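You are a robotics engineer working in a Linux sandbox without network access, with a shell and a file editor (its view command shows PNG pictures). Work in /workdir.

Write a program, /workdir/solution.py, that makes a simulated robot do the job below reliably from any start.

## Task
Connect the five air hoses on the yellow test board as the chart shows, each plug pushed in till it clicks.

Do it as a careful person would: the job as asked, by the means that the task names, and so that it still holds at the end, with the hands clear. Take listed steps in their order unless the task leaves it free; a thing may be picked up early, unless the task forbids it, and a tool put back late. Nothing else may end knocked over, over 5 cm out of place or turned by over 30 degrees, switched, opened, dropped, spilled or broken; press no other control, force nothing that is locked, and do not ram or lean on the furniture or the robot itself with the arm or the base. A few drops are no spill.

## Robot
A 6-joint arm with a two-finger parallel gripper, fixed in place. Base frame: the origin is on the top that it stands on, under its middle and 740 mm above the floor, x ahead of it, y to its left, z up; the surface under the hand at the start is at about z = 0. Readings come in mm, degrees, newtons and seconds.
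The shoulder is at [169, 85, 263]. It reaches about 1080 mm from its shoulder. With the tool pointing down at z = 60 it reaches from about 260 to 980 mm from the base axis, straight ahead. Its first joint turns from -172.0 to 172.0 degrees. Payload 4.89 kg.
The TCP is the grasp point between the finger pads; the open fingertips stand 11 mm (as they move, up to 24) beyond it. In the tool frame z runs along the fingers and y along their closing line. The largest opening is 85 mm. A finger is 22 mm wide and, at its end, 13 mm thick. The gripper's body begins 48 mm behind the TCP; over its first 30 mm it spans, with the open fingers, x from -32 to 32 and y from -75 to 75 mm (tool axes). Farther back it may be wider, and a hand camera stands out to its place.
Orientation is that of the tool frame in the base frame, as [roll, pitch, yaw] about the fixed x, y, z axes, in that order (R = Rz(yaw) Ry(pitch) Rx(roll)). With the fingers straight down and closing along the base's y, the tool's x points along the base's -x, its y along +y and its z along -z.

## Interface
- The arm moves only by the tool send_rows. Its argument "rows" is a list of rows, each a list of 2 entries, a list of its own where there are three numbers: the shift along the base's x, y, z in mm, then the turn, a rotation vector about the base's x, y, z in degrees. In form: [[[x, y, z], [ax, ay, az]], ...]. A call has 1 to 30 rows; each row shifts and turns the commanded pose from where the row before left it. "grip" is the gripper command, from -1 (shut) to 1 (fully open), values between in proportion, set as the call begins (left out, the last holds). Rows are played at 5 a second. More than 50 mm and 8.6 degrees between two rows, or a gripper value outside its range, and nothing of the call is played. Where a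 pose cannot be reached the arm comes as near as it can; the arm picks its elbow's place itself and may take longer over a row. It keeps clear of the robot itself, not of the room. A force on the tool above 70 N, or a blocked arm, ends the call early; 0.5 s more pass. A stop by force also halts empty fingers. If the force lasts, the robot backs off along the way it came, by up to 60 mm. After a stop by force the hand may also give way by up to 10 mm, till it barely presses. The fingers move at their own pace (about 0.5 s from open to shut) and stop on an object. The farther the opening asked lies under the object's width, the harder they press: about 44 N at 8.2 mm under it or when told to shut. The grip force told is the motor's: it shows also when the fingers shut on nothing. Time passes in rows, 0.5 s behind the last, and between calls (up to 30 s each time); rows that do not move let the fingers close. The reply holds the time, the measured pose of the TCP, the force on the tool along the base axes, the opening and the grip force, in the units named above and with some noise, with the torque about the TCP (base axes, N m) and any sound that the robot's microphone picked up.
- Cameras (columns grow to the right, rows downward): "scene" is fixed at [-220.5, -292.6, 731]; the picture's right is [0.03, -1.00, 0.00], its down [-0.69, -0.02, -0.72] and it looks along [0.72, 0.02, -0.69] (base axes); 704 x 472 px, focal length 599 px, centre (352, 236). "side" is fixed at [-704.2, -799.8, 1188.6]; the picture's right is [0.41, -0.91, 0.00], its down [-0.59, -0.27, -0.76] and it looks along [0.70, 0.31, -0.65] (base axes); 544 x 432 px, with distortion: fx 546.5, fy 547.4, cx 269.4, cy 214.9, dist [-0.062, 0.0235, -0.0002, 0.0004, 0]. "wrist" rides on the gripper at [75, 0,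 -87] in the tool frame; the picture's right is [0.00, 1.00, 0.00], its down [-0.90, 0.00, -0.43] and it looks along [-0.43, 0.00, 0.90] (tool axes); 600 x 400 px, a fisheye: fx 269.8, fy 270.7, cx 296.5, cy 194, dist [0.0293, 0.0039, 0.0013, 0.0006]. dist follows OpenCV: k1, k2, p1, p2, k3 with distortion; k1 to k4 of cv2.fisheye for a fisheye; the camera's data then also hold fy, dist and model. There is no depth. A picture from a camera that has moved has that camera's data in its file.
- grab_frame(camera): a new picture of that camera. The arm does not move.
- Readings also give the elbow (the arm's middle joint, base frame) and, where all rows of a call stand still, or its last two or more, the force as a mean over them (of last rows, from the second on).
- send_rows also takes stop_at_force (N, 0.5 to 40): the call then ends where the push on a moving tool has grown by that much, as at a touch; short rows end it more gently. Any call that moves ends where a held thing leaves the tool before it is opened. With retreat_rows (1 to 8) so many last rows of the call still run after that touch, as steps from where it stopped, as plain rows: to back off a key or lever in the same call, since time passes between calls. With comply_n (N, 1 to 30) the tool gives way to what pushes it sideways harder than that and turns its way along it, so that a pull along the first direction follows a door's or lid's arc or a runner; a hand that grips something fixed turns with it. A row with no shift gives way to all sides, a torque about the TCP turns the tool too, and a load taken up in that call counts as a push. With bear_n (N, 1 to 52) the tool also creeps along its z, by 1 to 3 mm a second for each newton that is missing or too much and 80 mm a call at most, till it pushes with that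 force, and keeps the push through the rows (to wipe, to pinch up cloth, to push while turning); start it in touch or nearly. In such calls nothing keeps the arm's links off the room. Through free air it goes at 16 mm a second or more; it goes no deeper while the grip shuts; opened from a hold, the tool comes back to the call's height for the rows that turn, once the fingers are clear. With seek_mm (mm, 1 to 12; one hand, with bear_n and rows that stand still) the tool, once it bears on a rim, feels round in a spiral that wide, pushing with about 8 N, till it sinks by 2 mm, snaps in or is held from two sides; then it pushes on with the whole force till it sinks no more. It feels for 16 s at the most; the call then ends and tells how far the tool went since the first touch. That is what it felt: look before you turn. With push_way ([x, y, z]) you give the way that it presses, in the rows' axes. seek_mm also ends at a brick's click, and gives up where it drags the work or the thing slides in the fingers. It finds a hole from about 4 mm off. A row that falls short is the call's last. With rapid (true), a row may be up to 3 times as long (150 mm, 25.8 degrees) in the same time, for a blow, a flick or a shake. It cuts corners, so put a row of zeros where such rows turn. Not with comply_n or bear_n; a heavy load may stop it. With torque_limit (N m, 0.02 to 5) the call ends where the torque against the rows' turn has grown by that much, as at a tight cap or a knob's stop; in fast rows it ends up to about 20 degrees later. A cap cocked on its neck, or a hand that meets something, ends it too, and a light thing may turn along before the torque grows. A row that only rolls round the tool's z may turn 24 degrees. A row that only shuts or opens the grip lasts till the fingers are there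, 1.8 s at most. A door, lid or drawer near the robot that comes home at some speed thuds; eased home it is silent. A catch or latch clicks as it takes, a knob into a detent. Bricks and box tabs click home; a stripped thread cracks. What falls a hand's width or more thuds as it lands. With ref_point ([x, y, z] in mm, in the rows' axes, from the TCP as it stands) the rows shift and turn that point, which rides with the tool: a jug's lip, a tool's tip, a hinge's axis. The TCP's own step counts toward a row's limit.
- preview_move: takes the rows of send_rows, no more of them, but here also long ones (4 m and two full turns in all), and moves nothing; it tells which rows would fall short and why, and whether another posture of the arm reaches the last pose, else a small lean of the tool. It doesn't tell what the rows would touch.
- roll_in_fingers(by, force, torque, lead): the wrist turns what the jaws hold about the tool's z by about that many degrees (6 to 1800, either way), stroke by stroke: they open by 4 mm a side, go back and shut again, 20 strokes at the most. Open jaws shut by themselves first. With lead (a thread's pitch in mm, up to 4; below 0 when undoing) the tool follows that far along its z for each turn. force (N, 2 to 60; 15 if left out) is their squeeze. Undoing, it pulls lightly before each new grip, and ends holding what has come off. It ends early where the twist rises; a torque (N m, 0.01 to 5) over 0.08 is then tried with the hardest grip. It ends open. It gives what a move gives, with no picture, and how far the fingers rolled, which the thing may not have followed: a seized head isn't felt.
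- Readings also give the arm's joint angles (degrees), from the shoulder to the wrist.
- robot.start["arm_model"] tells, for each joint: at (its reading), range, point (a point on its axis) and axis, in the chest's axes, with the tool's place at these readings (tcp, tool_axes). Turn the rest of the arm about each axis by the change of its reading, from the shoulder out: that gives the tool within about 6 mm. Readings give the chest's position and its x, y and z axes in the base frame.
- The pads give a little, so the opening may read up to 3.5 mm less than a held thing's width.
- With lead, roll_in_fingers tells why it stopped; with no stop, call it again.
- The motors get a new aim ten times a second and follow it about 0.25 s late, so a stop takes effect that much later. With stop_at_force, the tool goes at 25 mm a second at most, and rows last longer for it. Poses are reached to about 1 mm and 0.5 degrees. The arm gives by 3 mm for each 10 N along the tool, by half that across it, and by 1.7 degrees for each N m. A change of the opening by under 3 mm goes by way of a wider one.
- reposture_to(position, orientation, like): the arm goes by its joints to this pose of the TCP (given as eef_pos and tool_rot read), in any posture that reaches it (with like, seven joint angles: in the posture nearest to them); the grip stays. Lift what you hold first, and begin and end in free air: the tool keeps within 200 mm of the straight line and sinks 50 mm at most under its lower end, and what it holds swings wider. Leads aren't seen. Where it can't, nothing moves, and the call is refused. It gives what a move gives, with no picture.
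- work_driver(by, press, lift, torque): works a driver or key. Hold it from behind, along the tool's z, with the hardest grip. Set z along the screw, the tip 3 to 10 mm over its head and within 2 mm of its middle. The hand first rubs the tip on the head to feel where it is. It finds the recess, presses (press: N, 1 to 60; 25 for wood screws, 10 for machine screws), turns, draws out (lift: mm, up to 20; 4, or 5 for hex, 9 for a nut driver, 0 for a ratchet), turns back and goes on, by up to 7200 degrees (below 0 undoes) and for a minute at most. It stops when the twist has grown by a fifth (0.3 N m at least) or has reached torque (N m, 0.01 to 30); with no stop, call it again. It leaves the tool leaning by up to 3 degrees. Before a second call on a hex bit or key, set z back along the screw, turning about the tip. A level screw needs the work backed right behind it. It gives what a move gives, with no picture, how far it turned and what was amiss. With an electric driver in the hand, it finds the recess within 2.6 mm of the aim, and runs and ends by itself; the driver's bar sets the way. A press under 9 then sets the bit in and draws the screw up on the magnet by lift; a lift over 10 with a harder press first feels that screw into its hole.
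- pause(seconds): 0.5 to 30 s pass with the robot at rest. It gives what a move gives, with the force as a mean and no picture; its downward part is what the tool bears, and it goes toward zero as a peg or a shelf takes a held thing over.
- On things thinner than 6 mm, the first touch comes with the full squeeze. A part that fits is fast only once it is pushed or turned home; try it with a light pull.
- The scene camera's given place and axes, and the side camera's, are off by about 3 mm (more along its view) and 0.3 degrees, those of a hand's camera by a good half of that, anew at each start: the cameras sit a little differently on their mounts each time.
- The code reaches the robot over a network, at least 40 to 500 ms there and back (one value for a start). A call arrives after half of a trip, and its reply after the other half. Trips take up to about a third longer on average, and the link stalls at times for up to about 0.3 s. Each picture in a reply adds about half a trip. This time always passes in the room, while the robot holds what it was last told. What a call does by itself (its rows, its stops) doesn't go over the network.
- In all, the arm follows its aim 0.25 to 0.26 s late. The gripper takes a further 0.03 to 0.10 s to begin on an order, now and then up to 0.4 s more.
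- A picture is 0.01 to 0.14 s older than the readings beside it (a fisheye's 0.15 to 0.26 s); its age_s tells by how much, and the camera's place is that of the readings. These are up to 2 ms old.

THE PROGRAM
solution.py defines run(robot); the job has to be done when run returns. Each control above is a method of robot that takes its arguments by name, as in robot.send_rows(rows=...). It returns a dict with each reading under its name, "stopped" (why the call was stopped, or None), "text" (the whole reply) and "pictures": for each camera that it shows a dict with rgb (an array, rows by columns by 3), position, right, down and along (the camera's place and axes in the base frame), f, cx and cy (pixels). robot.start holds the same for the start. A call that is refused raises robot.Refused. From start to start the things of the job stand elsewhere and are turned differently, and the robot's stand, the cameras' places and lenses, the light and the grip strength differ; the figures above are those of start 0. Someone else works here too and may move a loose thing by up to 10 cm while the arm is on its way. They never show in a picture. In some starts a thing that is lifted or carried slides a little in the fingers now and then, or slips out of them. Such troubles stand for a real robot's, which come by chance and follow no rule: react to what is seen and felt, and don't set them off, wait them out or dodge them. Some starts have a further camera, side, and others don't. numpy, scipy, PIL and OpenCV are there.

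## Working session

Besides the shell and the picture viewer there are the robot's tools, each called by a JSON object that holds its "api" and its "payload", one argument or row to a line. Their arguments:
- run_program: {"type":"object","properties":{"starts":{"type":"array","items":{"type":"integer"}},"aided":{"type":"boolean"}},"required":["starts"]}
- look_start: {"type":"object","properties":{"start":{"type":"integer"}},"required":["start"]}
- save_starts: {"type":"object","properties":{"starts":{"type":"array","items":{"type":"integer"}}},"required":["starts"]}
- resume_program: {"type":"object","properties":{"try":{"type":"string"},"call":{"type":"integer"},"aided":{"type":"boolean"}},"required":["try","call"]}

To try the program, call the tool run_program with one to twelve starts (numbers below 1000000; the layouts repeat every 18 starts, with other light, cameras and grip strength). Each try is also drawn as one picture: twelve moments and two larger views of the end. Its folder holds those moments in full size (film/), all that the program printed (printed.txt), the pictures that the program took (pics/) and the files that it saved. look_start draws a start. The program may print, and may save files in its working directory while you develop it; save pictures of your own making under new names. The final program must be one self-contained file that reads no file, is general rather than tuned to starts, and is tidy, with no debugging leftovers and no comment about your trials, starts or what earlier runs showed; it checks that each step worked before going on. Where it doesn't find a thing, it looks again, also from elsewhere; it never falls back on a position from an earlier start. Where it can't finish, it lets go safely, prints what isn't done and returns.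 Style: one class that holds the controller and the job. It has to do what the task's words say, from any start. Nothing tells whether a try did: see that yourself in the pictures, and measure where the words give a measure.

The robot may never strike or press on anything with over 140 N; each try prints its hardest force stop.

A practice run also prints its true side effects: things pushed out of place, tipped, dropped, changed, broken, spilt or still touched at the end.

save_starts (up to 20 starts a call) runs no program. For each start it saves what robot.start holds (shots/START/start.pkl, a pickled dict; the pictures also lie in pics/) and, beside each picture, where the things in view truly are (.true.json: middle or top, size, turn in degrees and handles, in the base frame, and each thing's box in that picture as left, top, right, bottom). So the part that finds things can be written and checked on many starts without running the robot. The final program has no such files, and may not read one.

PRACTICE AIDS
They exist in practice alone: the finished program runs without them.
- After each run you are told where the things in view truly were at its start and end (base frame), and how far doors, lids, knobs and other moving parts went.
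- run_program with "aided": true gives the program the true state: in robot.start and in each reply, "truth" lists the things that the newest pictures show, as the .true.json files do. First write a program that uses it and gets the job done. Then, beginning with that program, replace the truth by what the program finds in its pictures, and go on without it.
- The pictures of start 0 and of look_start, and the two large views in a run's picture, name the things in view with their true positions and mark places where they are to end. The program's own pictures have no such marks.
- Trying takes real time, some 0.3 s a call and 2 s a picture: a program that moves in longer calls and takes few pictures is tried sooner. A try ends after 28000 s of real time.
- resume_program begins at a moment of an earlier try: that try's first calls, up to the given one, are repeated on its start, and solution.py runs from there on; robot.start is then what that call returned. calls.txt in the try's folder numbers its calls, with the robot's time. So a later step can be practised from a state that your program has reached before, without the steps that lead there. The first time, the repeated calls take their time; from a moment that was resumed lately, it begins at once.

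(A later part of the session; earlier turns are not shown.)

{"api": "run_program", "payload": {
  "starts": [130,131,132,133,134,135,136,137,138],
  "aided": true
}}

```text
start 130: the program ran to its end; ended at 995 s after 358 calls; force stops 0; side effects: none; picture: runs/034_start130/film.png
truly, at the start (base frame, mm): green air hose middle [693.0, -5.0, 8.0]; green hose plug middle [507.0, 41.0, 7.0], turned 72.0 degrees; green hose plug middle [879.0, -46.0, 7.0], turned -101.0 degrees; orange air hose middle [840.0, -86.0, 4.0]; orange hose plug middle [655.0, -135.0, 7.0], turned -173.0 degrees; orange hose plug middle [1026.0, -44.0, 7.0], turned -174.0 degrees; yellow air hose middle [682.0, 14.0, 5.0]; yellow hose plug middle [493.0, -6.0, 7.0], turned 128.0 degrees; yellow hose plug middle [872.0, 18.0, 18.0], turned -131.0 degrees; red air hose middle [895.0, 135.0, 34.0]; red hose plug middle [998.0, 259.0, 12.0], turned -171.0 degrees; red hose plug middle [899.0, -34.0, 7.0], turned -72.0 degrees; blue air hose middle [694.0, -83.0, 6.0]; blue hose plug middle [506.0, -59.0, 7.0], turned -168.0 degrees; blue hose plug middle [873.0, -144.0, 8.0], turned -29.0 degrees; air plan chart middle [812.0, 381.0, 133.0], turned -5.0 degrees
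truly, at the end (base frame, mm): green air hose middle [551.0, 154.0, 151.0]; green hose plug middle [650.0, 121.0, 61.0], turned -50.0 degrees; green hose plug middle [445.0, 180.0, 67.0], turned 152.0 degrees; orange air hose middle [595.0, 151.0, 154.0]; orange hose plug middle [495.0, 179.0, 67.0], turned -14.0 degrees; orange hose plug middle [690.0, 121.0, 61.0], turned -107.0 degrees; yellow air hose middle [659.0, 149.0, 154.0]; yellow hose plug middle [730.0, 121.0, 61.0], turned -33.0 degrees; yellow hose plug middle [580.0, 189.0, 57.0], turned -168.0 degrees; red air hose middle [836.0, 150.0, 161.0]; red hose plug middle [900.0, 179.0, 67.0], turned 104.0 degrees; red hose plug middle [770.0, 121.0, 61.0], turned 151.0 degrees; blue air hose middle [907.0, 156.0, 154.0]; blue hose plug middle [810.0, 121.0, 61.0], turned 118.0 degrees; blue hose plug middle [1005.0, 180.0, 67.0], turned -49.0 degrees; air plan chart middle [809.0, 372.0, 133.0], turned -7.0 degrees
[994] SEATED 10 True setbacks 0

start 131: the program ran to its end; ended at 1008 s after 397 calls; force stops 0; side effects: none; picture: runs/034_start131/film.png
truly, at the start (base frame, mm): green air hose middle [143.0, 505.0, 4.0]; green hose plug middle [135.0, 314.0, 7.0], turned -98.0 degrees; green hose plug middle [144.0, 696.0, 7.0], turned -93.0 degrees; orange air hose middle [226.0, 552.0, 4.0]; orange hose plug middle [248.0, 362.0, 7.0], turned -94.0 degrees; orange hose plug middle [186.0, 738.0, 7.0], turned -72.0 degrees; yellow air hose middle [167.0, 402.0, 4.0]; yellow hose plug middle [147.0, 212.0, 7.0], turned -110.0 degrees; yellow hose plug middle [171.0, 592.0, 7.0], turned -120.0 degrees; red air hose middle [86.0, 567.0, 4.0]; red hose plug middle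 [84.0, 376.0, 7.0], turned -83.0 degrees; red hose plug middle [87.0, 758.0, 7.0], turned -109.0 degrees; blue air hose middle [205.0, 462.0, 4.0]; blue hose plug middle [226.0, 273.0, 7.0], turned -77.0 degrees; blue hose plug middle [169.0, 649.0, 7.0], turned -68.0 degrees
truly, at the end (base frame, mm): green air hose middle [-17.0, 297.0, 147.0]; green hose plug middle [-30.0, 195.0, 67.0], turned 178.0 degrees; green hose plug middle [29.0, 400.0, 61.0], turned -121.0 degrees; orange air hose middle [-2.0, 349.0, 154.0]; orange hose plug middle [29.0, 440.0, 61.0], turned 160.0 degrees; orange hose plug middle [-30.0, 245.0, 67.0], turned -92.0 degrees; yellow air hose middle [-6.0, 399.0, 154.0]; yellow hose plug middle [29.0, 480.0, 61.0], turned -56.0 degrees; yellow hose plug middle [-40.0, 330.0, 57.0], turned 1.0 degrees; red air hose middle [-5.0, 581.0, 161.0]; red hose plug middle [-29.0, 650.0, 67.0], turned -176.0 degrees; red hose plug middle [29.0, 520.0, 61.0], turned -19.0 degrees; blue air hose middle [-6.0, 655.0, 154.0]; blue hose plug middle [-29.0, 755.0, 68.0], turned -150.0 degrees; blue hose plug middle [29.0, 560.0, 61.0], turned -16.0 degrees; air plan chart middle [-222.0, 447.0, 133.0], turned 102.0 degrees
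Setback: a move ended early (stopped in row 1: the held thing left the tool; the commanded pose is now the measured one)
[449] MISHAP RuntimeError('a move ended early (stopped in row 1: the held thing left the tool; the commanded pose is now the measured
Setback: the orange plug sits badly in the fingers
[586] MISHAP RuntimeError('the orange plug sits badly in the fingers')
[608] MISHAP0 free end not at once 2
[1008] SEATED 10 True setbacks 2

start 132: the program ran to its end; ended at 947 s after 340 calls; force stops 0; side effects: none; picture: runs/034_start132/film.png
truly, at the start (base frame, mm): green air hose middle [183.0, 443.0, 7.0]; green hose plug middle [113.0, 269.0, 7.0], turned -83.0 degrees; green hose plug middle [301.0, 589.0, 7.0], turned 14.0 degrees; orange air hose middle [268.0, 473.0, 4.0]; orange hose plug middle [264.0, 282.0, 7.0], turned -88.0 degrees; orange hose plug middle [270.0, 664.0, 7.0], turned -91.0 degrees; yellow air hose middle [178.0, 363.0, 4.0]; yellow hose plug middle [167.0, 172.0, 7.0], turned -84.0 degrees; yellow hose plug middle [186.0, 553.0, 7.0], turned -92.0 degrees; red air hose middle [129.0, 540.0, 4.0]; red hose plug middle [109.0, 350.0, 7.0], turned -85.0 degrees; red hose plug middle [147.0, 730.0, 7.0], turned -104.0 degrees; blue air hose middle [213.0, 480.0, 4.0]; blue hose plug middle [228.0, 290.0, 7.0], turned -73.0 degrees; blue hose plug middle [198.0, 671.0, 7.0], turned -107.0 degrees; air plan chart middle [-269.0, 448.0, 133.0], turned 93.0 degrees
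truly, at the end (base frame, mm): green air hose middle [-11.0, 300.0, 148.0]; green hose plug middle [-30.0, 195.0, 67.0], turned 158.0 degrees; green hose plug middle [29.0, 400.0, 61.0], turned -122.0 degrees; orange air hose middle [-15.0, 344.0, 152.0]; orange hose plug middle [-30.0, 245.0, 67.0], turned 122.0 degrees; orange hose plug middle [29.0, 439.0, 61.0], turned -20.0 degrees; yellow air hose middle [-26.0, 388.0, 135.0]; yellow hose plug middle [29.0, 480.0, 61.0], turned 6.0 degrees; yellow hose plug middle [-40.0, 330.0, 57.0], turned 89.0 degrees; red air hose middle [1.0, 587.0, 162.0]; red hose plug middle [-29.0, 650.0, 67.0], turned -138.0 degrees; red hose plug middle [29.0, 520.0, 61.0], turned -109.0 degrees; blue air hose middle [-5.0, 653.0, 154.0]; blue hose plug middle [29.0, 560.0, 61.0], turned 165.0 degrees; blue hose plug middle [-29.0, 755.0, 67.0], turned 14.0 degrees; air plan chart middle [-269.0, 448.0, 133.0], turned 93.0 degrees
[947] SEATED 10 True setbacks 0

start 133: the program ran to its end; ended at 885 s after 338 calls; force stops 0; side effects: none; picture: runs/034_start133/film.png
truly, at the start (base frame, mm): green air hose middle [114.0, 539.0, 8.0]; green hose plug middle [85.0, 351.0, 13.0], turned -173.0 degrees; green hose plug middle [158.0, 725.0, 7.0], turned -4.0 degrees; orange air hose middle [232.0, 564.0, 4.0]; orange hose plug middle [261.0, 375.0, 7.0], turned -82.0 degrees; orange hose plug middle [211.0, 754.0, 7.0], turned -107.0 degrees; yellow air hose middle [175.0, 437.0, 4.0]; yellow hose plug middle [170.0, 246.0, 7.0], turned -98.0 degrees; yellow hose plug middle [167.0, 628.0, 7.0], turned -84.0 degrees; red air hose middle [113.0, 451.0, 4.0]; red hose plug middle [114.0, 260.0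, 7.0], turned -68.0 degrees; red hose plug middle [111.0, 642.0, 7.0], turned -97.0 degrees; blue air hose middle [238.0, 371.0, 7.0]; blue hose plug middle [231.0, 182.0, 7.0], turned -48.0 degrees; blue hose plug middle [274.0, 558.0, 7.0], turned 74.0 degrees; air plan chart middle [-204.0, 440.0, 133.0], turned 81.0 degrees
truly, at the end (base frame, mm): green air hose middle [-7.0, 304.0, 149.0]; green hose plug middle [-30.0, 195.0, 67.0], turned 142.0 degrees; green hose plug middle [29.0, 400.0, 61.0], turned -121.0 degrees; orange air hose middle [-6.0, 345.0, 154.0]; orange hose plug middle [29.0, 440.0, 61.0], turned 164.0 degrees; orange hose plug middle [-30.0, 245.0, 67.0], turned -89.0 degrees; yellow air hose middle [-5.0, 400.0, 154.0]; yellow hose plug middle [-40.0, 330.0, 57.0], turned -176.0 degrees; yellow hose plug middle [29.0, 480.0, 61.0], turned 123.0 degrees; red air hose middle [0.0, 584.0, 161.0]; red hose plug middle [28.0, 520.0, 61.0], turned -56.0 degrees; red hose plug middle [-30.0, 650.0, 67.0], turned 95.0 degrees; blue air hose middle [-4.0, 654.0, 154.0]; blue hose plug middle [29.0, 560.0, 61.0], turned 168.0 degrees; blue hose plug middle [-29.0, 755.0, 67.0], turned 22.0 degrees; air plan chart middle [-204.0, 440.0, 133.0], turned 81.0 degrees
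[885] SEATED 10 True setbacks 0

start 134: the program ran to its end; ended at 911 s after 378 calls; force stops 0; side effects: none; picture: runs/034_start134/film.png
truly, at the start (base frame, mm): green air hose middle [153.0, 444.0, 7.0]; green hose plug middle [132.0, 255.0, 7.0], turned -81.0 degrees; green hose plug middle [192.0, 630.0, 8.0], turned 75.0 degrees; orange air hose middle [233.0, 568.0, 4.0]; orange hose plug middle [286.0, 386.0, 7.0], turned -67.0 degrees; orange hose plug middle [202.0, 757.0, 7.0], turned -92.0 degrees; yellow air hose middle [224.0, 413.0, 4.0]; yellow hose plug middle [274.0, 228.0, 7.0], turned -67.0 degrees; yellow hose plug middle [165.0, 594.0, 7.0], turned -71.0 degrees; red air hose middle [100.0, 520.0, 10.0]; red hose plug middle [56.0, 335.0, 21.0], turned 44.0 degrees; red hose plug middle [135.0, 707.0, 7.0], turned -120.0 degrees; blue air hose middle [220.0, 411.0, 7.0]; blue hose plug middle [219.0, 221.0, 7.0], turned -73.0 degrees; blue hose plug middle [240.0, 601.0, 8.0], turned 80.0 degrees; air plan chart middle [-228.0, 429.0, 133.0], turned 86.0 degrees
truly, at the end (base frame, mm): green air hose middle [-6.0, 302.0, 151.0]; green hose plug middle [29.0, 400.0, 61.0], turned 59.0 degrees; green hose plug middle [-30.0, 195.0, 67.0], turned -66.0 degrees; orange air hose middle [-4.0, 346.0, 154.0]; orange hose plug middle [-30.0, 245.0, 67.0], turned 88.0 degrees; orange hose plug middle [29.0, 440.0, 61.0], turned -16.0 degrees; yellow air hose middle [-3.0, 399.0, 154.0]; yellow hose plug middle [29.0, 480.0, 61.0], turned -50.0 degrees; yellow hose plug middle [-39.0, 330.0, 57.0], turned -1.0 degrees; red air hose middle [0.0, 585.0, 162.0]; red hose plug middle [-29.0, 650.0, 68.0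], turned -138.0 degrees; red hose plug middle [29.0, 520.0, 61.0], turned -105.0 degrees; blue air hose middle [-7.0, 654.0, 154.0]; blue hose plug middle [29.0, 560.0, 61.0], turned 164.0 degrees; blue hose plug middle [-30.0, 755.0, 67.0], turned 18.0 degrees; air plan chart middle [-228.0, 429.0, 133.0], turned 86.0 degrees
Setback: a move ended early (stopped in row 3: the held thing left the tool; the commanded pose is now the measured one)
[613] MISHAP RuntimeError('a move ended early (stopped in row 3: the held thing left the tool; the commanded pose is now the measured
[911] SEATED 10 True setbacks 1

start 135: the program ran to its end; ended at 963 s after 375 calls; force stops 0; side effects: none; picture: runs/034_start135/film.png
truly, at the start (base frame, mm): green air hose middle [466.0, -221.0, 6.0]; green hose plug middle [284.0, -162.0, 16.0], turned 157.0 degrees; green hose plug middle [652.0, -260.0, 7.0], turned 171.0 degrees; orange air hose middle [382.0, -349.0, 7.0]; orange hose plug middle [196.0, -305.0, 7.0], turned -16.0 degrees; orange hose plug middle [570.0, -377.0, 7.0], turned -131.0 degrees; yellow air hose middle [421.0, -318.0, 4.0]; yellow hose plug middle [239.0, -373.0, 7.0], turned -159.0 degrees; yellow hose plug middle [609.0, -289.0, 7.0], turned -160.0 degrees; red air hose middle [583.0, -393.0, -31.0]; red hose plug middle [557.0, -483.0, -177.0], turned -133.0 degrees; red hose plug middle [633.0, -237.0, 11.0], turned -38.0 degrees; blue air hose middle [395.0, -191.0, 4.0]; blue hose plug middle [204.0, -188.0, 7.0], turned -169.0 degrees; blue hose plug middle [586.0, -196.0, 7.0], turned 166.0 degrees
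truly, at the end (base frame, mm): green air hose middle [298.0, -92.0, 151.0]; green hose plug middle [195.0, -70.0, 67.0], turned 85.0 degrees; green hose plug middle [400.0, -129.0, 61.0], turned 101.0 degrees; orange air hose middle [349.0, -102.0, 154.0]; orange hose plug middle [440.0, -129.0, 61.0], turned 74.0 degrees; orange hose plug middle [245.0, -70.0, 67.0], turned 162.0 degrees; yellow air hose middle [410.0, -103.0, 153.0]; yellow hose plug middle [480.0, -129.0, 61.0], turned -25.0 degrees; yellow hose plug middle [330.0, -60.0, 57.0], turned -154.0 degrees; red air hose middle [583.0, -105.0, 162.0]; red hose plug middle [520.0, -129.0, 61.0], turned -166.0 degrees; red hose plug middle [650.0, -70.0, 67.0], turned 13.0 degrees; blue air hose middle [651.0, -98.0, 154.0]; blue hose plug middle [755.0, -70.0, 67.0], turned -179.0 degrees; blue hose plug middle [560.0, -130.0, 61.0], turned -83.0 degrees; air plan chart middle [535.0, 145.0, 133.0], turned 8.0 degrees
[315] MISHAP0 sweep yellow 347.12 315.0 -13.5 1.0 48.0 280.0 0.0
[775] MISHAP0 rock SWING B 4 11.29 ['snap'] None
Setback: a move ended early (the arm fell short)
[871] MISHAP RuntimeError('a move ended early (the arm fell short)')
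Setback: the blue hose can't be swept to a better spot
[888] MISHAP RuntimeError("the blue hose can't be swept to a better spot")
[964] SEATED 10 True setbacks 2

start 136: the program ran to its end; ended at 932 s after 373 calls; force stops 0; side effects: none; picture: runs/034_start136/film.png
truly, at the start (base frame, mm): green air hose middle [705.0, 12.0, 4.0]; green hose plug middle [514.0, 7.0, 7.0], turned -174.0 degrees; green hose plug middle [896.0, 14.0, 7.0], turned 177.0 degrees; orange air hose middle [858.0, -94.0, 4.0]; orange hose plug middle [672.0, -55.0, 7.0], turned 154.0 degrees; orange hose plug middle [1047.0, -99.0, 7.0], turned -168.0 degrees; yellow air hose middle [761.0, -24.0, 4.0]; yellow hose plug middle [570.0, -19.0, 7.0], turned -173.0 degrees; yellow hose plug middle [952.0, -30.0, 7.0], turned 177.0 degrees; red air hose middle [862.0, -8.0, 6.0]; red hose plug middle [672.0, -32.0, 8.0], turned 10.0 degrees; red hose plug middle [1052.0, 7.0, 7.0], turned 175.0 degrees; blue air hose middle [756.0, -150.0, 4.0]; blue hose plug middle [565.0, -164.0, 7.0], turned -165.0 degrees; blue hose plug middle [946.0, -138.0, 7.0], turned 173.0 degrees
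truly, at the end (base frame, mm): green air hose middle [602.0, 127.0, 129.0]; green hose plug middle [700.0, 71.0, 61.0], turned -142.0 degrees; green hose plug middle [494.0, 130.0, 68.0], turned -93.0 degrees; orange air hose middle [646.0, 106.0, 154.0]; orange hose plug middle [545.0, 130.0, 67.0], turned -3.0 degrees; orange hose plug middle [740.0, 71.0, 61.0], turned -90.0 degrees; yellow air hose middle [711.0, 99.0, 153.0]; yellow hose plug middle [630.0, 140.0, 57.0], turned -14.0 degrees; yellow hose plug middle [780.0, 71.0, 62.0], turned 153.0 degrees; red air hose middle [883.0, 114.0, 159.0]; red hose plug middle [950.0, 130.0, 67.0], turned 2.0 degrees; red hose plug middle [820.0, 71.0, 61.0], turned -147.0 degrees; blue air hose middle [967.0, 119.0, 144.0]; blue hose plug middle [861.0, 71.0, 61.0], turned 113.0 degrees; blue hose plug middle [1055.0, 130.0, 67.0], turned -120.0 degrees; air plan chart middle [900.0, 286.0, 133.0], turned 3.0 degrees
[138] MISHAP0 sweep red 318.41 303.0 -11.5 1.0 48.0 20.0 20.0
[169] MISHAP0 free end not at once 2
[185] MISHAP0 not seen red
[486] MISHAP0 rock valve 3 13 9.97 ['snap'] None
[847] MISHAP0 rock SWING B 5 10.75 ['snap'] None
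[859] MISHAP0 free end not at once 3
[932] SEATED 10 True setbacks 0

start 137: the program ran to its end; ended at 1046 s after 393 calls; force stops 0; side effects: none; picture: runs/034_start137/film.png
truly, at the start (base frame, mm): green air hose middle [728.0, -37.0, 4.0]; green hose plug middle [537.0, -35.0, 7.0], turned 179.0 degrees; green hose plug middle [919.0, -39.0, 7.0], turned 173.0 degrees; orange air hose middle [785.0, -174.0, 4.0]; orange hose plug middle [594.0, -174.0, 7.0], turned 173.0 degrees; orange hose plug middle [976.0, -172.0, 7.0], turned 176.0 degrees; yellow air hose middle [860.0, -70.0, 4.0]; yellow hose plug middle [671.0, -93.0, 7.0], turned -180.0 degrees; yellow hose plug middle [1050.0, -46.0, 7.0], turned -177.0 degrees; red air hose middle [834.0, 8.0, 4.0]; red hose plug middle [643.0, 6.0, 7.0], turned -166.0 degrees; red hose plug middle [1025.0, 10.0, 7.0], turned 162.0 degrees; blue air hose middle [772.0, -137.0, 4.0]; blue hose plug middle [581.0, -135.0, 7.0], turned -167.0 degrees; blue hose plug middle [963.0, -137.0, 7.0], turned 158.0 degrees
truly, at the end (base frame, mm): green air hose middle [605.0, 125.0, 129.0]; green hose plug middle [700.0, 71.0, 61.0], turned -139.0 degrees; green hose plug middle [494.0, 130.0, 68.0], turned -87.0 degrees; orange air hose middle [646.0, 96.0, 154.0]; orange hose plug middle [545.0, 130.0, 67.0], turned -91.0 degrees; orange hose plug middle [740.0, 70.0, 62.0], turned 1.0 degrees; yellow air hose middle [710.0, 98.0, 154.0]; yellow hose plug middle [780.0, 71.0, 61.0], turned -29.0 degrees; yellow hose plug middle [630.0, 140.0, 57.0], turned -167.0 degrees; red air hose middle [901.0, 132.0, 137.0]; red hose plug middle [950.0, 130.0, 68.0], turned 91.0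 degrees; red hose plug middle [820.0, 72.0, 61.0], turned 35.0 degrees; blue air hose middle [964.0, 120.0, 146.0]; blue hose plug middle [861.0, 71.0, 61.0], turned 115.0 degrees; blue hose plug middle [1055.0, 130.0, 67.0], turned -73.0 degrees; air plan chart middle [839.0, 322.0, 133.0], turned 0.0 degrees
[201] MISHAP0 rock LIFT UP 14 11.76 ['snap'] None
[857] MISHAP0 rock SWING B 7 7.72 [] None
[860] MISHAP0 rock SWING B 2 12.4 [] stopped in row 13: the held thing left the tool; t
[863] MISHAP0 no click SWING B
Setback: the orange plug sits badly in the fingers
[866] MISHAP RuntimeError('the orange plug sits badly in the fingers')
[957] MISHAP0 rock SWING B 7 12.12 ['snap'] None
[969] MISHAP0 free end not at once 2
[1046] SEATED 10 True setbacks 1

start 138: the program ran to its end; ended at 858 s after 337 calls; force stops 0; side effects: none; picture: runs/034_start138/film.png
truly, at the start (base frame, mm): green air hose middle [751.0, -57.0, 4.0]; green hose plug middle [560.0, -54.0, 7.0], turned 180.0 degrees; green hose plug middle [942.0, -61.0, 7.0], turned 175.0 degrees; orange air hose middle [781.0, -170.0, 4.0]; orange hose plug middle [591.0, -178.0, 7.0], turned 179.0 degrees; orange hose plug middle [972.0, -160.0, 7.0], turned -179.0 degrees; yellow air hose middle [692.0, -141.0, 4.0]; yellow hose plug middle [504.0, -162.0, 7.0], turned 167.0 degrees; yellow hose plug middle [871.0, -79.0, 7.0], turned -148.0 degrees; red air hose middle [777.0, -9.0, 4.0]; red hose plug middle [586.0, -19.0, 7.0], turned -164.0 degrees; red hose plug middle [968.0, 2.0, 7.0], turned 164.0 degrees; blue air hose middle [756.0, -141.0, 10.0]; blue hose plug middle [567.0, -113.0, 7.0], turned -100.0 degrees; blue hose plug middle [946.0, -149.0, 7.0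], turned 90.0 degrees
truly, at the end (base frame, mm): green air hose middle [546.0, 109.0, 150.0]; green hose plug middle [650.0, 71.0, 61.0], turned -139.0 degrees; green hose plug middle [445.0, 130.0, 67.0], turned -85.0 degrees; orange air hose middle [596.0, 104.0, 154.0]; orange hose plug middle [495.0, 130.0, 67.0], turned -16.0 degrees; orange hose plug middle [690.0, 71.0, 61.0], turned -108.0 degrees; yellow air hose middle [659.0, 101.0, 154.0]; yellow hose plug middle [730.0, 71.0, 61.0], turned -27.0 degrees; yellow hose plug middle [580.0, 140.0, 57.0], turned -167.0 degrees; red air hose middle [836.0, 100.0, 162.0]; red hose plug middle [770.0, 71.0, 62.0], turned -21.0 degrees; red hose plug middle [901.0, 130.0, 67.0], turned -74.0 degrees; blue air hose middle [907.0, 106.0, 153.0]; blue hose plug middle [811.0, 71.0, 61.0], turned 38.0 degrees; blue hose plug middle [1005.0, 130.0, 67.0], turned 21.0 degrees; air plan chart middle [827.0, 330.0, 133.0], turned 2.0 degrees
[638] MISHAP0 rock SWING A 14 12.46 ['snap'] None
[858] SEATED 10 True setbacks 0
```

```bash
cd /workdir/runs; for d in 034_*; do echo == $d; grep -E "untwist|swivelled|twist|MISHAP" $d/log.txt | cut -c1-170; done
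```

```text
== 034_start130
[261] twist red -161.42
[422] untwist yellow 279.94 VACUUM 290.0 195.0 cost 8.98
[437] swivelled [2.0, 2.5, 0.4] [0.1, -0.06, 0.02] 14.0 ['snap']
[443] twist yellow 184.94
[612] untwist green 294.83 valve 1 285.0 220.0 cost 5.44
[626] swivelled [-2.5, -2.9, 1.0] [-0.08, 0.09, -0.01] 14.1 ['snap']
[632] untwist green 229.83 valve 1 285.0 220.0 cost 5.44
[646] swivelled [-1.5, -1.8, 2.7] [-0.03, -0.05, 0.0] 13.8 ['snap']
== 034_start131
[194] twist yellow 179.95
[366] untwist green 317.3 valve 1 285.0 240.0 cost 5.32
[377] swivelled [-2.5, 1.1, 0.0] [0.03, 0.08, 0.0] 20.0 ['snap']
[382] untwist green 272.3 valve 1 285.0 240.0 cost 5.32
[394] swivelled [2.9, -5.3, 0.0] [-0.12, -0.19, -0.03] 14.0 ['snap']
[449] MISHAP RuntimeError('a move ended early (stopped in row 1: the held thing left the tool; the commanded pose is now the measured
[586] MISHAP RuntimeError('the orange plug sits badly in the fingers')
[608] MISHAP0 free end not at once 2
[822] twist red -95.12
== 034_start132
[196] twist red -144.54
[355] untwist yellow 268.19 valve 3 275.0 220.0 cost 5.62
[368] swivelled [2.0, 0.8, -0.1] [0.06, -0.12, -0.07] 19.2 ['snap']
[374] twist yellow 213.19
[718] untwist green 315.47 valve 1 285.0 240.0 cost 5.32
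[731] swivelled [1.1, -0.2, 0.0] [0.05, -0.03, -0.06] 19.7 ['snap']
[736] untwist green 270.47 valve 1 285.0 240.0 cost 5.32
[748] swivelled [-0.1, -1.0, 0.0] [0.0, -0.05, -0.02] 14.0 ['snap']
== 034_start133
[176] twist yellow 180.61
[348] untwist green 315.21 valve 1 285.0 240.0 cost 5.32
[359] swivelled [0.3, -4.2, 0.3] [-0.15, -0.09, 0.04] 19.9 ['snap']
[365] untwist green 270.21 valve 1 285.0 240.0 cost 5.32
[376] swivelled [4.0, 0.8, -0.2] [0.0, -0.18, -0.06] 14.1 ['snap']
[532] untwist red -269.92 LIFT UP 255.0 335.0 cost 6.3
[545] swivelled [2.4, 2.8, 0.1] [0.09, -0.09, 0.04] 19.3 ['snap']
[550] twist red -189.92
== 034_start134
[175] twist red -141.95
[458] untwist yellow 287.81 valve 3 275.0 220.0 cost 5.62
[470] swivelled [-2.8, -3.5, 3.0] [-0.06, 0.11, 0.05] 19.3 ['snap']
[475] untwist yellow 232.81 valve 3 275.0 220.0 cost 5.62
[487] swivelled [-1.0, -1.5, 0.5] [-0.04, 0.04, 0.03] 14.1 ['snap']
[613] MISHAP RuntimeError('a move ended early (stopped in row 3: the held thing left the tool; the commanded pose is now the measured
[689] untwist green 315.59 valve 1 285.0 240.0 cost 5.32
[700] swivelled [-3.9, 6.0, 2.6] [0.16, 0.15, -0.03] 19.8 ['snap']
[705] untwist green 270.59 valve 1 285.0 240.0 cost 5.32
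[716] swivelled [1.7, 1.1, 3.7] [0.07, 0.03, -0.07] 14.2 ['snap']
== 034_start135
[190] untwist red 232.84 valve 4 305.0 195.0 cost 5.73
[202] swivelled [-1.5, 4.2, 2.0] [0.09, 0.0, 0.05] 14.2 ['snap']
[208] twist red 122.84
[315] MISHAP0 sweep yellow 347.12 315.0 -13.5 1.0 48.0 280.0 0.0
[388] untwist yellow 259.06 valve 3 275.0 215.0 cost 5.62
[400] swivelled [-4.6, 1.2, 0.1] [0.0, 0.08, 0.04] 18.9 ['snap']
[405] twist yellow 199.06
[567] untwist green 340.01 valve 1 285.0 225.0 cost 6.51
[587] swivelled [-4.3, 1.8, 0.1] [0.04, 0.1, 0.01] 19.1 ['snap']
[592] untwist green 280.01 valve 1 285.0 225.0 cost 6.51
[604] swivelled [-4.9, -2.4, 0.0] [-0.08, 0.09, 0.0] 19.3 ['snap']
[775] MISHAP0 rock SWING B 4 11.29 ['snap'] None
[871] MISHAP RuntimeError('a move ended early (the arm fell short)')
[888] MISHAP RuntimeError("the blue hose can't be swept to a better spot")
== 034_start136
[138] MISHAP0 sweep red 318.41 303.0 -11.5 1.0 48.0 20.0 20.0
[169] MISHAP0 free end not at once 2
[185] MISHAP0 not seen red
[238] twist red -201.6
[486] MISHAP0 rock valve 3 13 9.97 ['snap'] None
[544] untwist yellow 262.33 VACUUM 290.0 195.0 cost 8.98
[557] swivelled [-0.9, -0.8, 2.4] [-0.02, 0.01, -0.02] 19.2 ['snap']
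[563] twist yellow 167.33
[730] untwist green 288.53 valve 1 285.0 220.0 cost 5.44
[742] swivelled [-2.1, -2.3, -1.3] [-0.07, 0.05, -0.01] 14.5 ['snap']
[748] untwist green 223.53 valve 1 285.0 220.0 cost 5.44
[760] swivelled [2.3, -4.2, 0.4] [-0.12, -0.1, -0.08] 14.0 ['snap']
[847] MISHAP0 rock SWING B 5 10.75 ['snap'] None
[859] MISHAP0 free end not at once 3
== 034_start137
[201] MISHAP0 rock LIFT UP 14 11.76 ['snap'] None
[207] untwist red -292.76 valve 4 195.0 305.0 cost 2.41
[222] swivelled [-0.5, -4.0, 0.0] [-0.14, 0.02, 0.02] 13.9 ['snap']
[228] twist red -182.76
[540] untwist yellow 257.22 VACUUM 290.0 195.0 cost 8.98
[554] swivelled [-0.1, -1.0, 0.3] [0.01, -0.03, -0.05] 14.2 ['snap']
[559] twist yellow 162.22
[726] untwist green 290.04 valve 1 285.0 220.0 cost 5.44
[738] swivelled [-2.6, -2.4, 0.8] [-0.05, 0.03, -0.03] 14.2 ['snap']
[744] untwist green 225.04 valve 1 285.0 220.0 cost 5.44
[757] swivelled [5.3, -0.4, 1.3] [-0.04, -0.21, -0.07] 13.9 ['snap']
[857] MISHAP0 rock SWING B 7 7.72 [] None
[860] MISHAP0 rock SWING B 2 12.4 [] stopped in row 13: the held thing left the tool; t
[863] MISHAP0 no click SWING B
[866] MISHAP RuntimeError('the orange plug sits badly in the fingers')
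[957] MISHAP0 rock SWING B 7 12.12 ['snap'] None
[969] MISHAP0 free end not at once 2
== 034_start138
[177] twist red -152.22
[465] untwist yellow 262.24 VACUUM 295.0 195.0 cost 10.62
[479] swivelled [-1.5, 0.3, 2.1] [-0.02, -0.01, -0.01] 14.2 ['snap']
[484] twist yellow 162.24
[638] MISHAP0 rock SWING A 14 12.46 ['snap'] None
[643] untwist green 294.94 valve 1 285.0 220.0 cost 5.44
[655] swivelled [-0.5, 4.0, 3.1] [0.15, -0.02, 0.05] 13.7 ['snap']
[661] untwist green 229.94 valve 1 285.0 220.0 cost 5.44
[673] swivelled [8.1, 0.2, -3.7] [-0.06, -0.19, -0.05] 14.0 ['snap']
```

```bash
cd /workdir/dev; cat o60.py; python3 o60.py "3[4-9]"
```

```text
import pickle,gzip,glob,re,sys,ast
from viz import *
rows=[]
for d in sorted(glob.glob('/workdir/runs/0%s_*'%sys.argv[1])):
    ks=sorted(glob.glob(d+'/k*_hold.pkl')+glob.glob(d+'/k*_take.pkl'))
    ins=sorted(glob.glob(d+'/k*inspect.pkl'))
    if not ins: continue
    _,E=pickle.load(gzip.open(ins[0]))
    last={}; take=None
    for k in ks:
        t,s=pickle.load(gzip.open(k))
        if k.endswith('take.pkl'):
            take=t['plug']; continue
        c=t['hold'].colour; ends=[x for x in PLAN[c] if x in s['seated']]
        if len(ends)==1 and take is not None:
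            first=ends[0]; second=[x for x in PLAN[c] if x!=first][0]
            phi0=bearing_of(first,take.centre); b0=wrap(take.angles[0]-phi0)+phi0
            phi1=bearing_of(first,SOCKETS[second]); b1=wrap(azimuth_of(t['pose'][1][:,0])-270)+270
            last[c]=(first,second,phi0,b0,phi1,b1,take.angles[2])
    for c,(first,second,phi0,b0,phi1,b1,roll) in last.items():
        T=[x for x in E['truth'] if x['name']==c+' air hose']
        if not T: continue
        m=(np.array(T[0]['centre'])-E['origin'])@E['axes']-(SOCKETS[first]+SOCKETS[second])/2*(1,1,0)
        ax=unit(SOCKETS[PLAN[c][1]]-SOCKETS[PLAN[c][0]])
        rows.append((c,(b1-b0)-2*(phi1-phi0),first,phi0,b0,b1,roll,m@ax,np.cross(ax,m)[2],m[2],T[0]['top_z'],d[-12:]))
pickle.dump(rows,open('/tmp/tw.pkl','wb'))
for r in sorted(rows):
    if r[0]=='yellow': print(r[0],'tw %4.0f %s phi0 %3.0f b0 %3.0f b1 %3.0f roll %3.0f along %3.0f side %3.0f z %3.0f top %3.0f %s'%r[1:])
yellow tw  182 valve 3 phi0 216 b0 215 b1 275 roll  -6 along   1 side   3 z 154 top 208 034_start133
yellow tw  183 valve 3 phi0 220 b0 217 b1 270 roll  -8 along   2 side   2 z 154 top 205 034_start131
yellow tw  264 valve 3 phi0 308 b0 300 b1 260 roll  14 along -12 side   5 z 153 top 207 034_start137
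yellow tw  268 valve 3 phi0 313 b0 308 b1 260 roll  15 along -12 side   4 z 153 top 204 034_start136
yellow tw  269 valve 3 phi0 313 b0 306 b1 260 roll  11 along  -9 side   2 z 154 top 208 034_start138
yellow tw  279 valve 3 phi0 310 b0 290 b1 260 roll -39 along -11 side   5 z 153 top 207 034_start135
yellow tw  284 valve 3 phi0 321 b0 317 b1 270 roll   4 along -10 side   3 z 154 top 208 034_start130
yellow tw  289 valve 3 phi0 328 b0 327 b1 270 roll   6 along   0 side   5 z 154 top 205 034_start134
yellow tw  353 valve 3 phi0 309 b0 225 b1 270 roll   8 along  21 side -11 z 135 top 164 034_start132
```

```bash
cd /workdir/dev; sed -i "s/if r\[0\]=='yellow'/if r[0]==(sys.argv+['yellow'])[2]/" o60.py; python3 o60.py "3[4-9]" green; echo; python3 o60.py "3[01]" green; echo; python3 o60.py "2[5-9]" green; echo;  python3 o60.py "3[4-9]" red
```

```text
green tw  296 valve 1 phi0 348 b0 342 b1 270 roll -51 along   3 side -25 z 128 top 169 034_start137
green tw  297 valve 1 phi0 347 b0 339 b1 270 roll  19 along   7 side -26 z 129 top 166 034_start136
green tw  303 valve 1 phi0 348 b0 341 b1 275 roll  26 along   8 side  -8 z 150 top 189 034_start138
green tw  304 valve 1 phi0 348 b0 338 b1 275 roll  19 along   2 side  -5 z 151 top 191 034_start130
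green tw  322 valve 1 phi0 348 b0 341 b1 295 roll -18 along   0 side  -8 z 149 top 187 034_start133
green tw  323 valve 1 phi0 348 b0 341 b1 295 roll -18 along   1 side  -6 z 151 top 191 034_start134
green tw  328 valve 1 phi0 348 b0 336 b1 295 roll -13 along   5 side -10 z 148 top 181 034_start132
green tw  340 valve 1 phi0 345 b0 323 b1 300 roll  29 along   9 side -15 z 147 top 182 034_start131
green tw  348 valve 1 phi0 348 b0 340 b1 320 roll  19 along   6 side  -8 z 151 top 191 034_start135


green tw  287 valve 1 phi0 319 b0 294 b1 270 roll  17 along  -2 side  -5 z 147 top 184 /025_start28
green tw  292 valve 1 phi0 348 b0 345 b1 270 roll -45 along   9 side  -9 z 128 top 164 /026_start65
green tw  295 valve 1 phi0 348 b0 344 b1 270 roll -49 along   8 side -15 z 128 top 163 029_start101
green tw  296 valve 1 phi0 348 b0 343 b1 270 roll  28 along   3 side -13 z 149 top 187 /028_start83
green tw  297 valve 1 phi0 348 b0 342 b1 270 roll  25 along   1 side  -9 z 146 top 179 /028_start88
green tw  298 valve 1 phi0 348 b0 340 b1 270 roll  27 along  -1 side  -4 z 149 top 187 /026_start66
green tw  300 valve 1 phi0 348 b0 344 b1 275 roll  21 along  -5 side  -2 z 144 top 175 /028_start82
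green tw  303 valve 1 phi0 348 b0 341 b1 275 roll  22 along  -1 side  -8 z 148 top 184 029_start106
green tw  305 valve 1 phi0 348 b0 338 b1 275 roll  19 along   3 side  -4 z 153 top 196 /028_start76
green tw  306 valve 1 phi0 348 b0 339 b1 275 roll  20 along   7 side  -6 z 146 top 177 /025_start40
green tw  308 valve 1 phi0 348 b0 356 b1 295 roll  -9 along  -2 side  -7 z 152 top 197 /028_start86
green tw  309 valve 1 phi0 335 b0 344 b1 310 roll -20 along   3 side  -4 z 146 top 177 /025_start18
green tw  309 valve 1 phi0 348 b0 334 b1 276 roll  14 along   4 side  -6 z 154 top 195 /026_start58
green tw  309 valve 1 phi0 348 b0 334 b1 275 roll  13 along   2 side  -5 z 153 top 195 /029_start94
green tw  312 valve 1 phi0 348 b0 352 b1 295 roll -16 along   1 side  -8 z 151 top 195 /026_start50
green tw  313 valve 1 phi0 335 b0 324 b1 295 roll -25 along  -2 side  -4 z 152 top 197 /026_start67
green tw  316 valve 1 phi0 329 b0 334 b1 320 roll -25 along   3 side -12 z 150 top 190 029_start109
green tw  317 valve 1 phi0 332 b0 314 b1 295 roll -31 along  14 side -12 z 147 top 187 /028_start74
green tw  320 valve 1 phi0 334 b0 314 b1 295 roll -28 along  10 side  -9 z 151 top 193 /029_start92
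green tw  322 valve 1 phi0 348 b0 342 b1 295 roll -21 along   1 side  -8 z 152 top 195 /026_start69
green tw  323 valve 1 phi0 335 b0 319 b1 300 roll -30 along   3 side  -9 z 151 top 194 029_start103
green tw  323 valve 1 phi0 348 b0 341 b1 295 roll -24 along   2 side -12 z 151 top 193 /025_start51
green tw  324 valve 1 phi0 348 b0 339 b1 295 roll -22 along   9 side -19 z 148 top 185 /028_start87
green tw  325 valve 1 phi0 348 b0 338 b1 295 roll -23 along   6 side -13 z 150 top 191 /026_start61
green tw  326 valve 1 phi0 334 b0 310 b1 295 roll  21 along  27 side -24 z 121 top 151 /025_start38
green tw  326 valve 1 phi0 333 b0 313 b1 300 roll  26 along  13 side -13 z 147 top 186 /026_start56
green tw  326 valve 1 phi0 328 b0 322 b1 320 roll -27 along   1 side  -7 z 151 top 194 /025_start19
green tw  329 valve 1 phi0 349 b0 336 b1 295 roll -16 along   3 side -11 z 152 top 196 /026_start60
green tw  331 valve 1 phi0 346 b0 328 b1 295 roll  28 along  16 side -23 z 141 top 172 /029_start95
green tw  338 valve 1 phi0 344 b0 322 b1 300 roll  35 along  15 side -22 z 142 top 171 /028_start57
green tw  339 valve 1 phi0 345 b0 323 b1 300 roll  31 along  15 side -22 z 139 top 169 /026_start59
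green tw  344 valve 1 phi0 345 b0 334 b1 315 roll  19 along  26 side -25 z 124 top 155 /025_start45
green tw  344 valve 1 phi0 348 b0 339 b1 314 roll  19 along  10 side -17 z 147 top 180 /029_start90
green tw  348 valve 1 phi0 335 b0 314 b1 320 roll  17 along   2 side  -8 z 151 top 194 /028_start73
green tw  350 valve 1 phi0 348 b0 338 b1 320 roll  17 along  11 side -20 z 145 top 174 029_start108
green tw  350 valve 1 phi0 335 b0 312 b1 320 roll  31 along   4 side -10 z 150 top 190 /029_start91
green tw  351 valve 1 phi0 348 b0 338 b1 320 roll  21 along  12 side -20 z 143 top 170 /028_start72
green tw  353 valve 1 phi0 349 b0 336 b1 320 roll  17 along  12 side -21 z 144 top 173 /029_start99
green tw  356 valve 1 phi0 348 b0 328 b1 315 roll  14 along  16 side -22 z 138 top 166 /026_start63
green tw  356 valve 1 phi0 349 b0 333 b1 320 roll  16 along  18 side -24 z 136 top 164 029_start117
green tw  357 valve 1 phi0 349 b0 332 b1 319 roll  15 along  18 side -24 z 136 top 164 /028_start81
green tw  358 valve 1 phi0 348 b0 331 b1 320 roll  15 along  18 side -24 z 138 top 167 /028_start63

red tw -332 valve 4 phi0 205 b0 244 b1 270 roll -25 along  33 side  22 z 136 top 170 034_start137
red tw -270 valve 4 phi0 214 b0 214 b1 285 roll  -0 along   5 side   0 z 161 top 217 034_start133
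red tw -167 valve 4 phi0 319 b0 306 b1 270 roll -43 along  10 side  13 z 159 top 210 034_start136
red tw -155 valve 4 phi0 323 b0 316 b1 285 roll  -5 along   8 side  -0 z 161 top 218 034_start130
red tw -147 valve 4 phi0 332 b0 327 b1 285 roll  -4 along   8 side  -1 z 162 top 223 034_start138
red tw -135 valve 4 phi0 314 b0 305 b1 310 roll  11 along   8 side  -2 z 162 top 218 034_start132
red tw -126 valve 4 phi0 317 b0 301 b1 310 roll   3 along   7 side  -1 z 162 top 219 034_start134
red tw  -78 valve 4 phi0 349 b0 332 b1 325 roll -30 along   5 side   6 z 161 top 214 034_start131
red tw  240 LIFT UP phi0 347 b0 340 b1 295 roll  12 along   3 side  -3 z 162 top 224 034_start135
```

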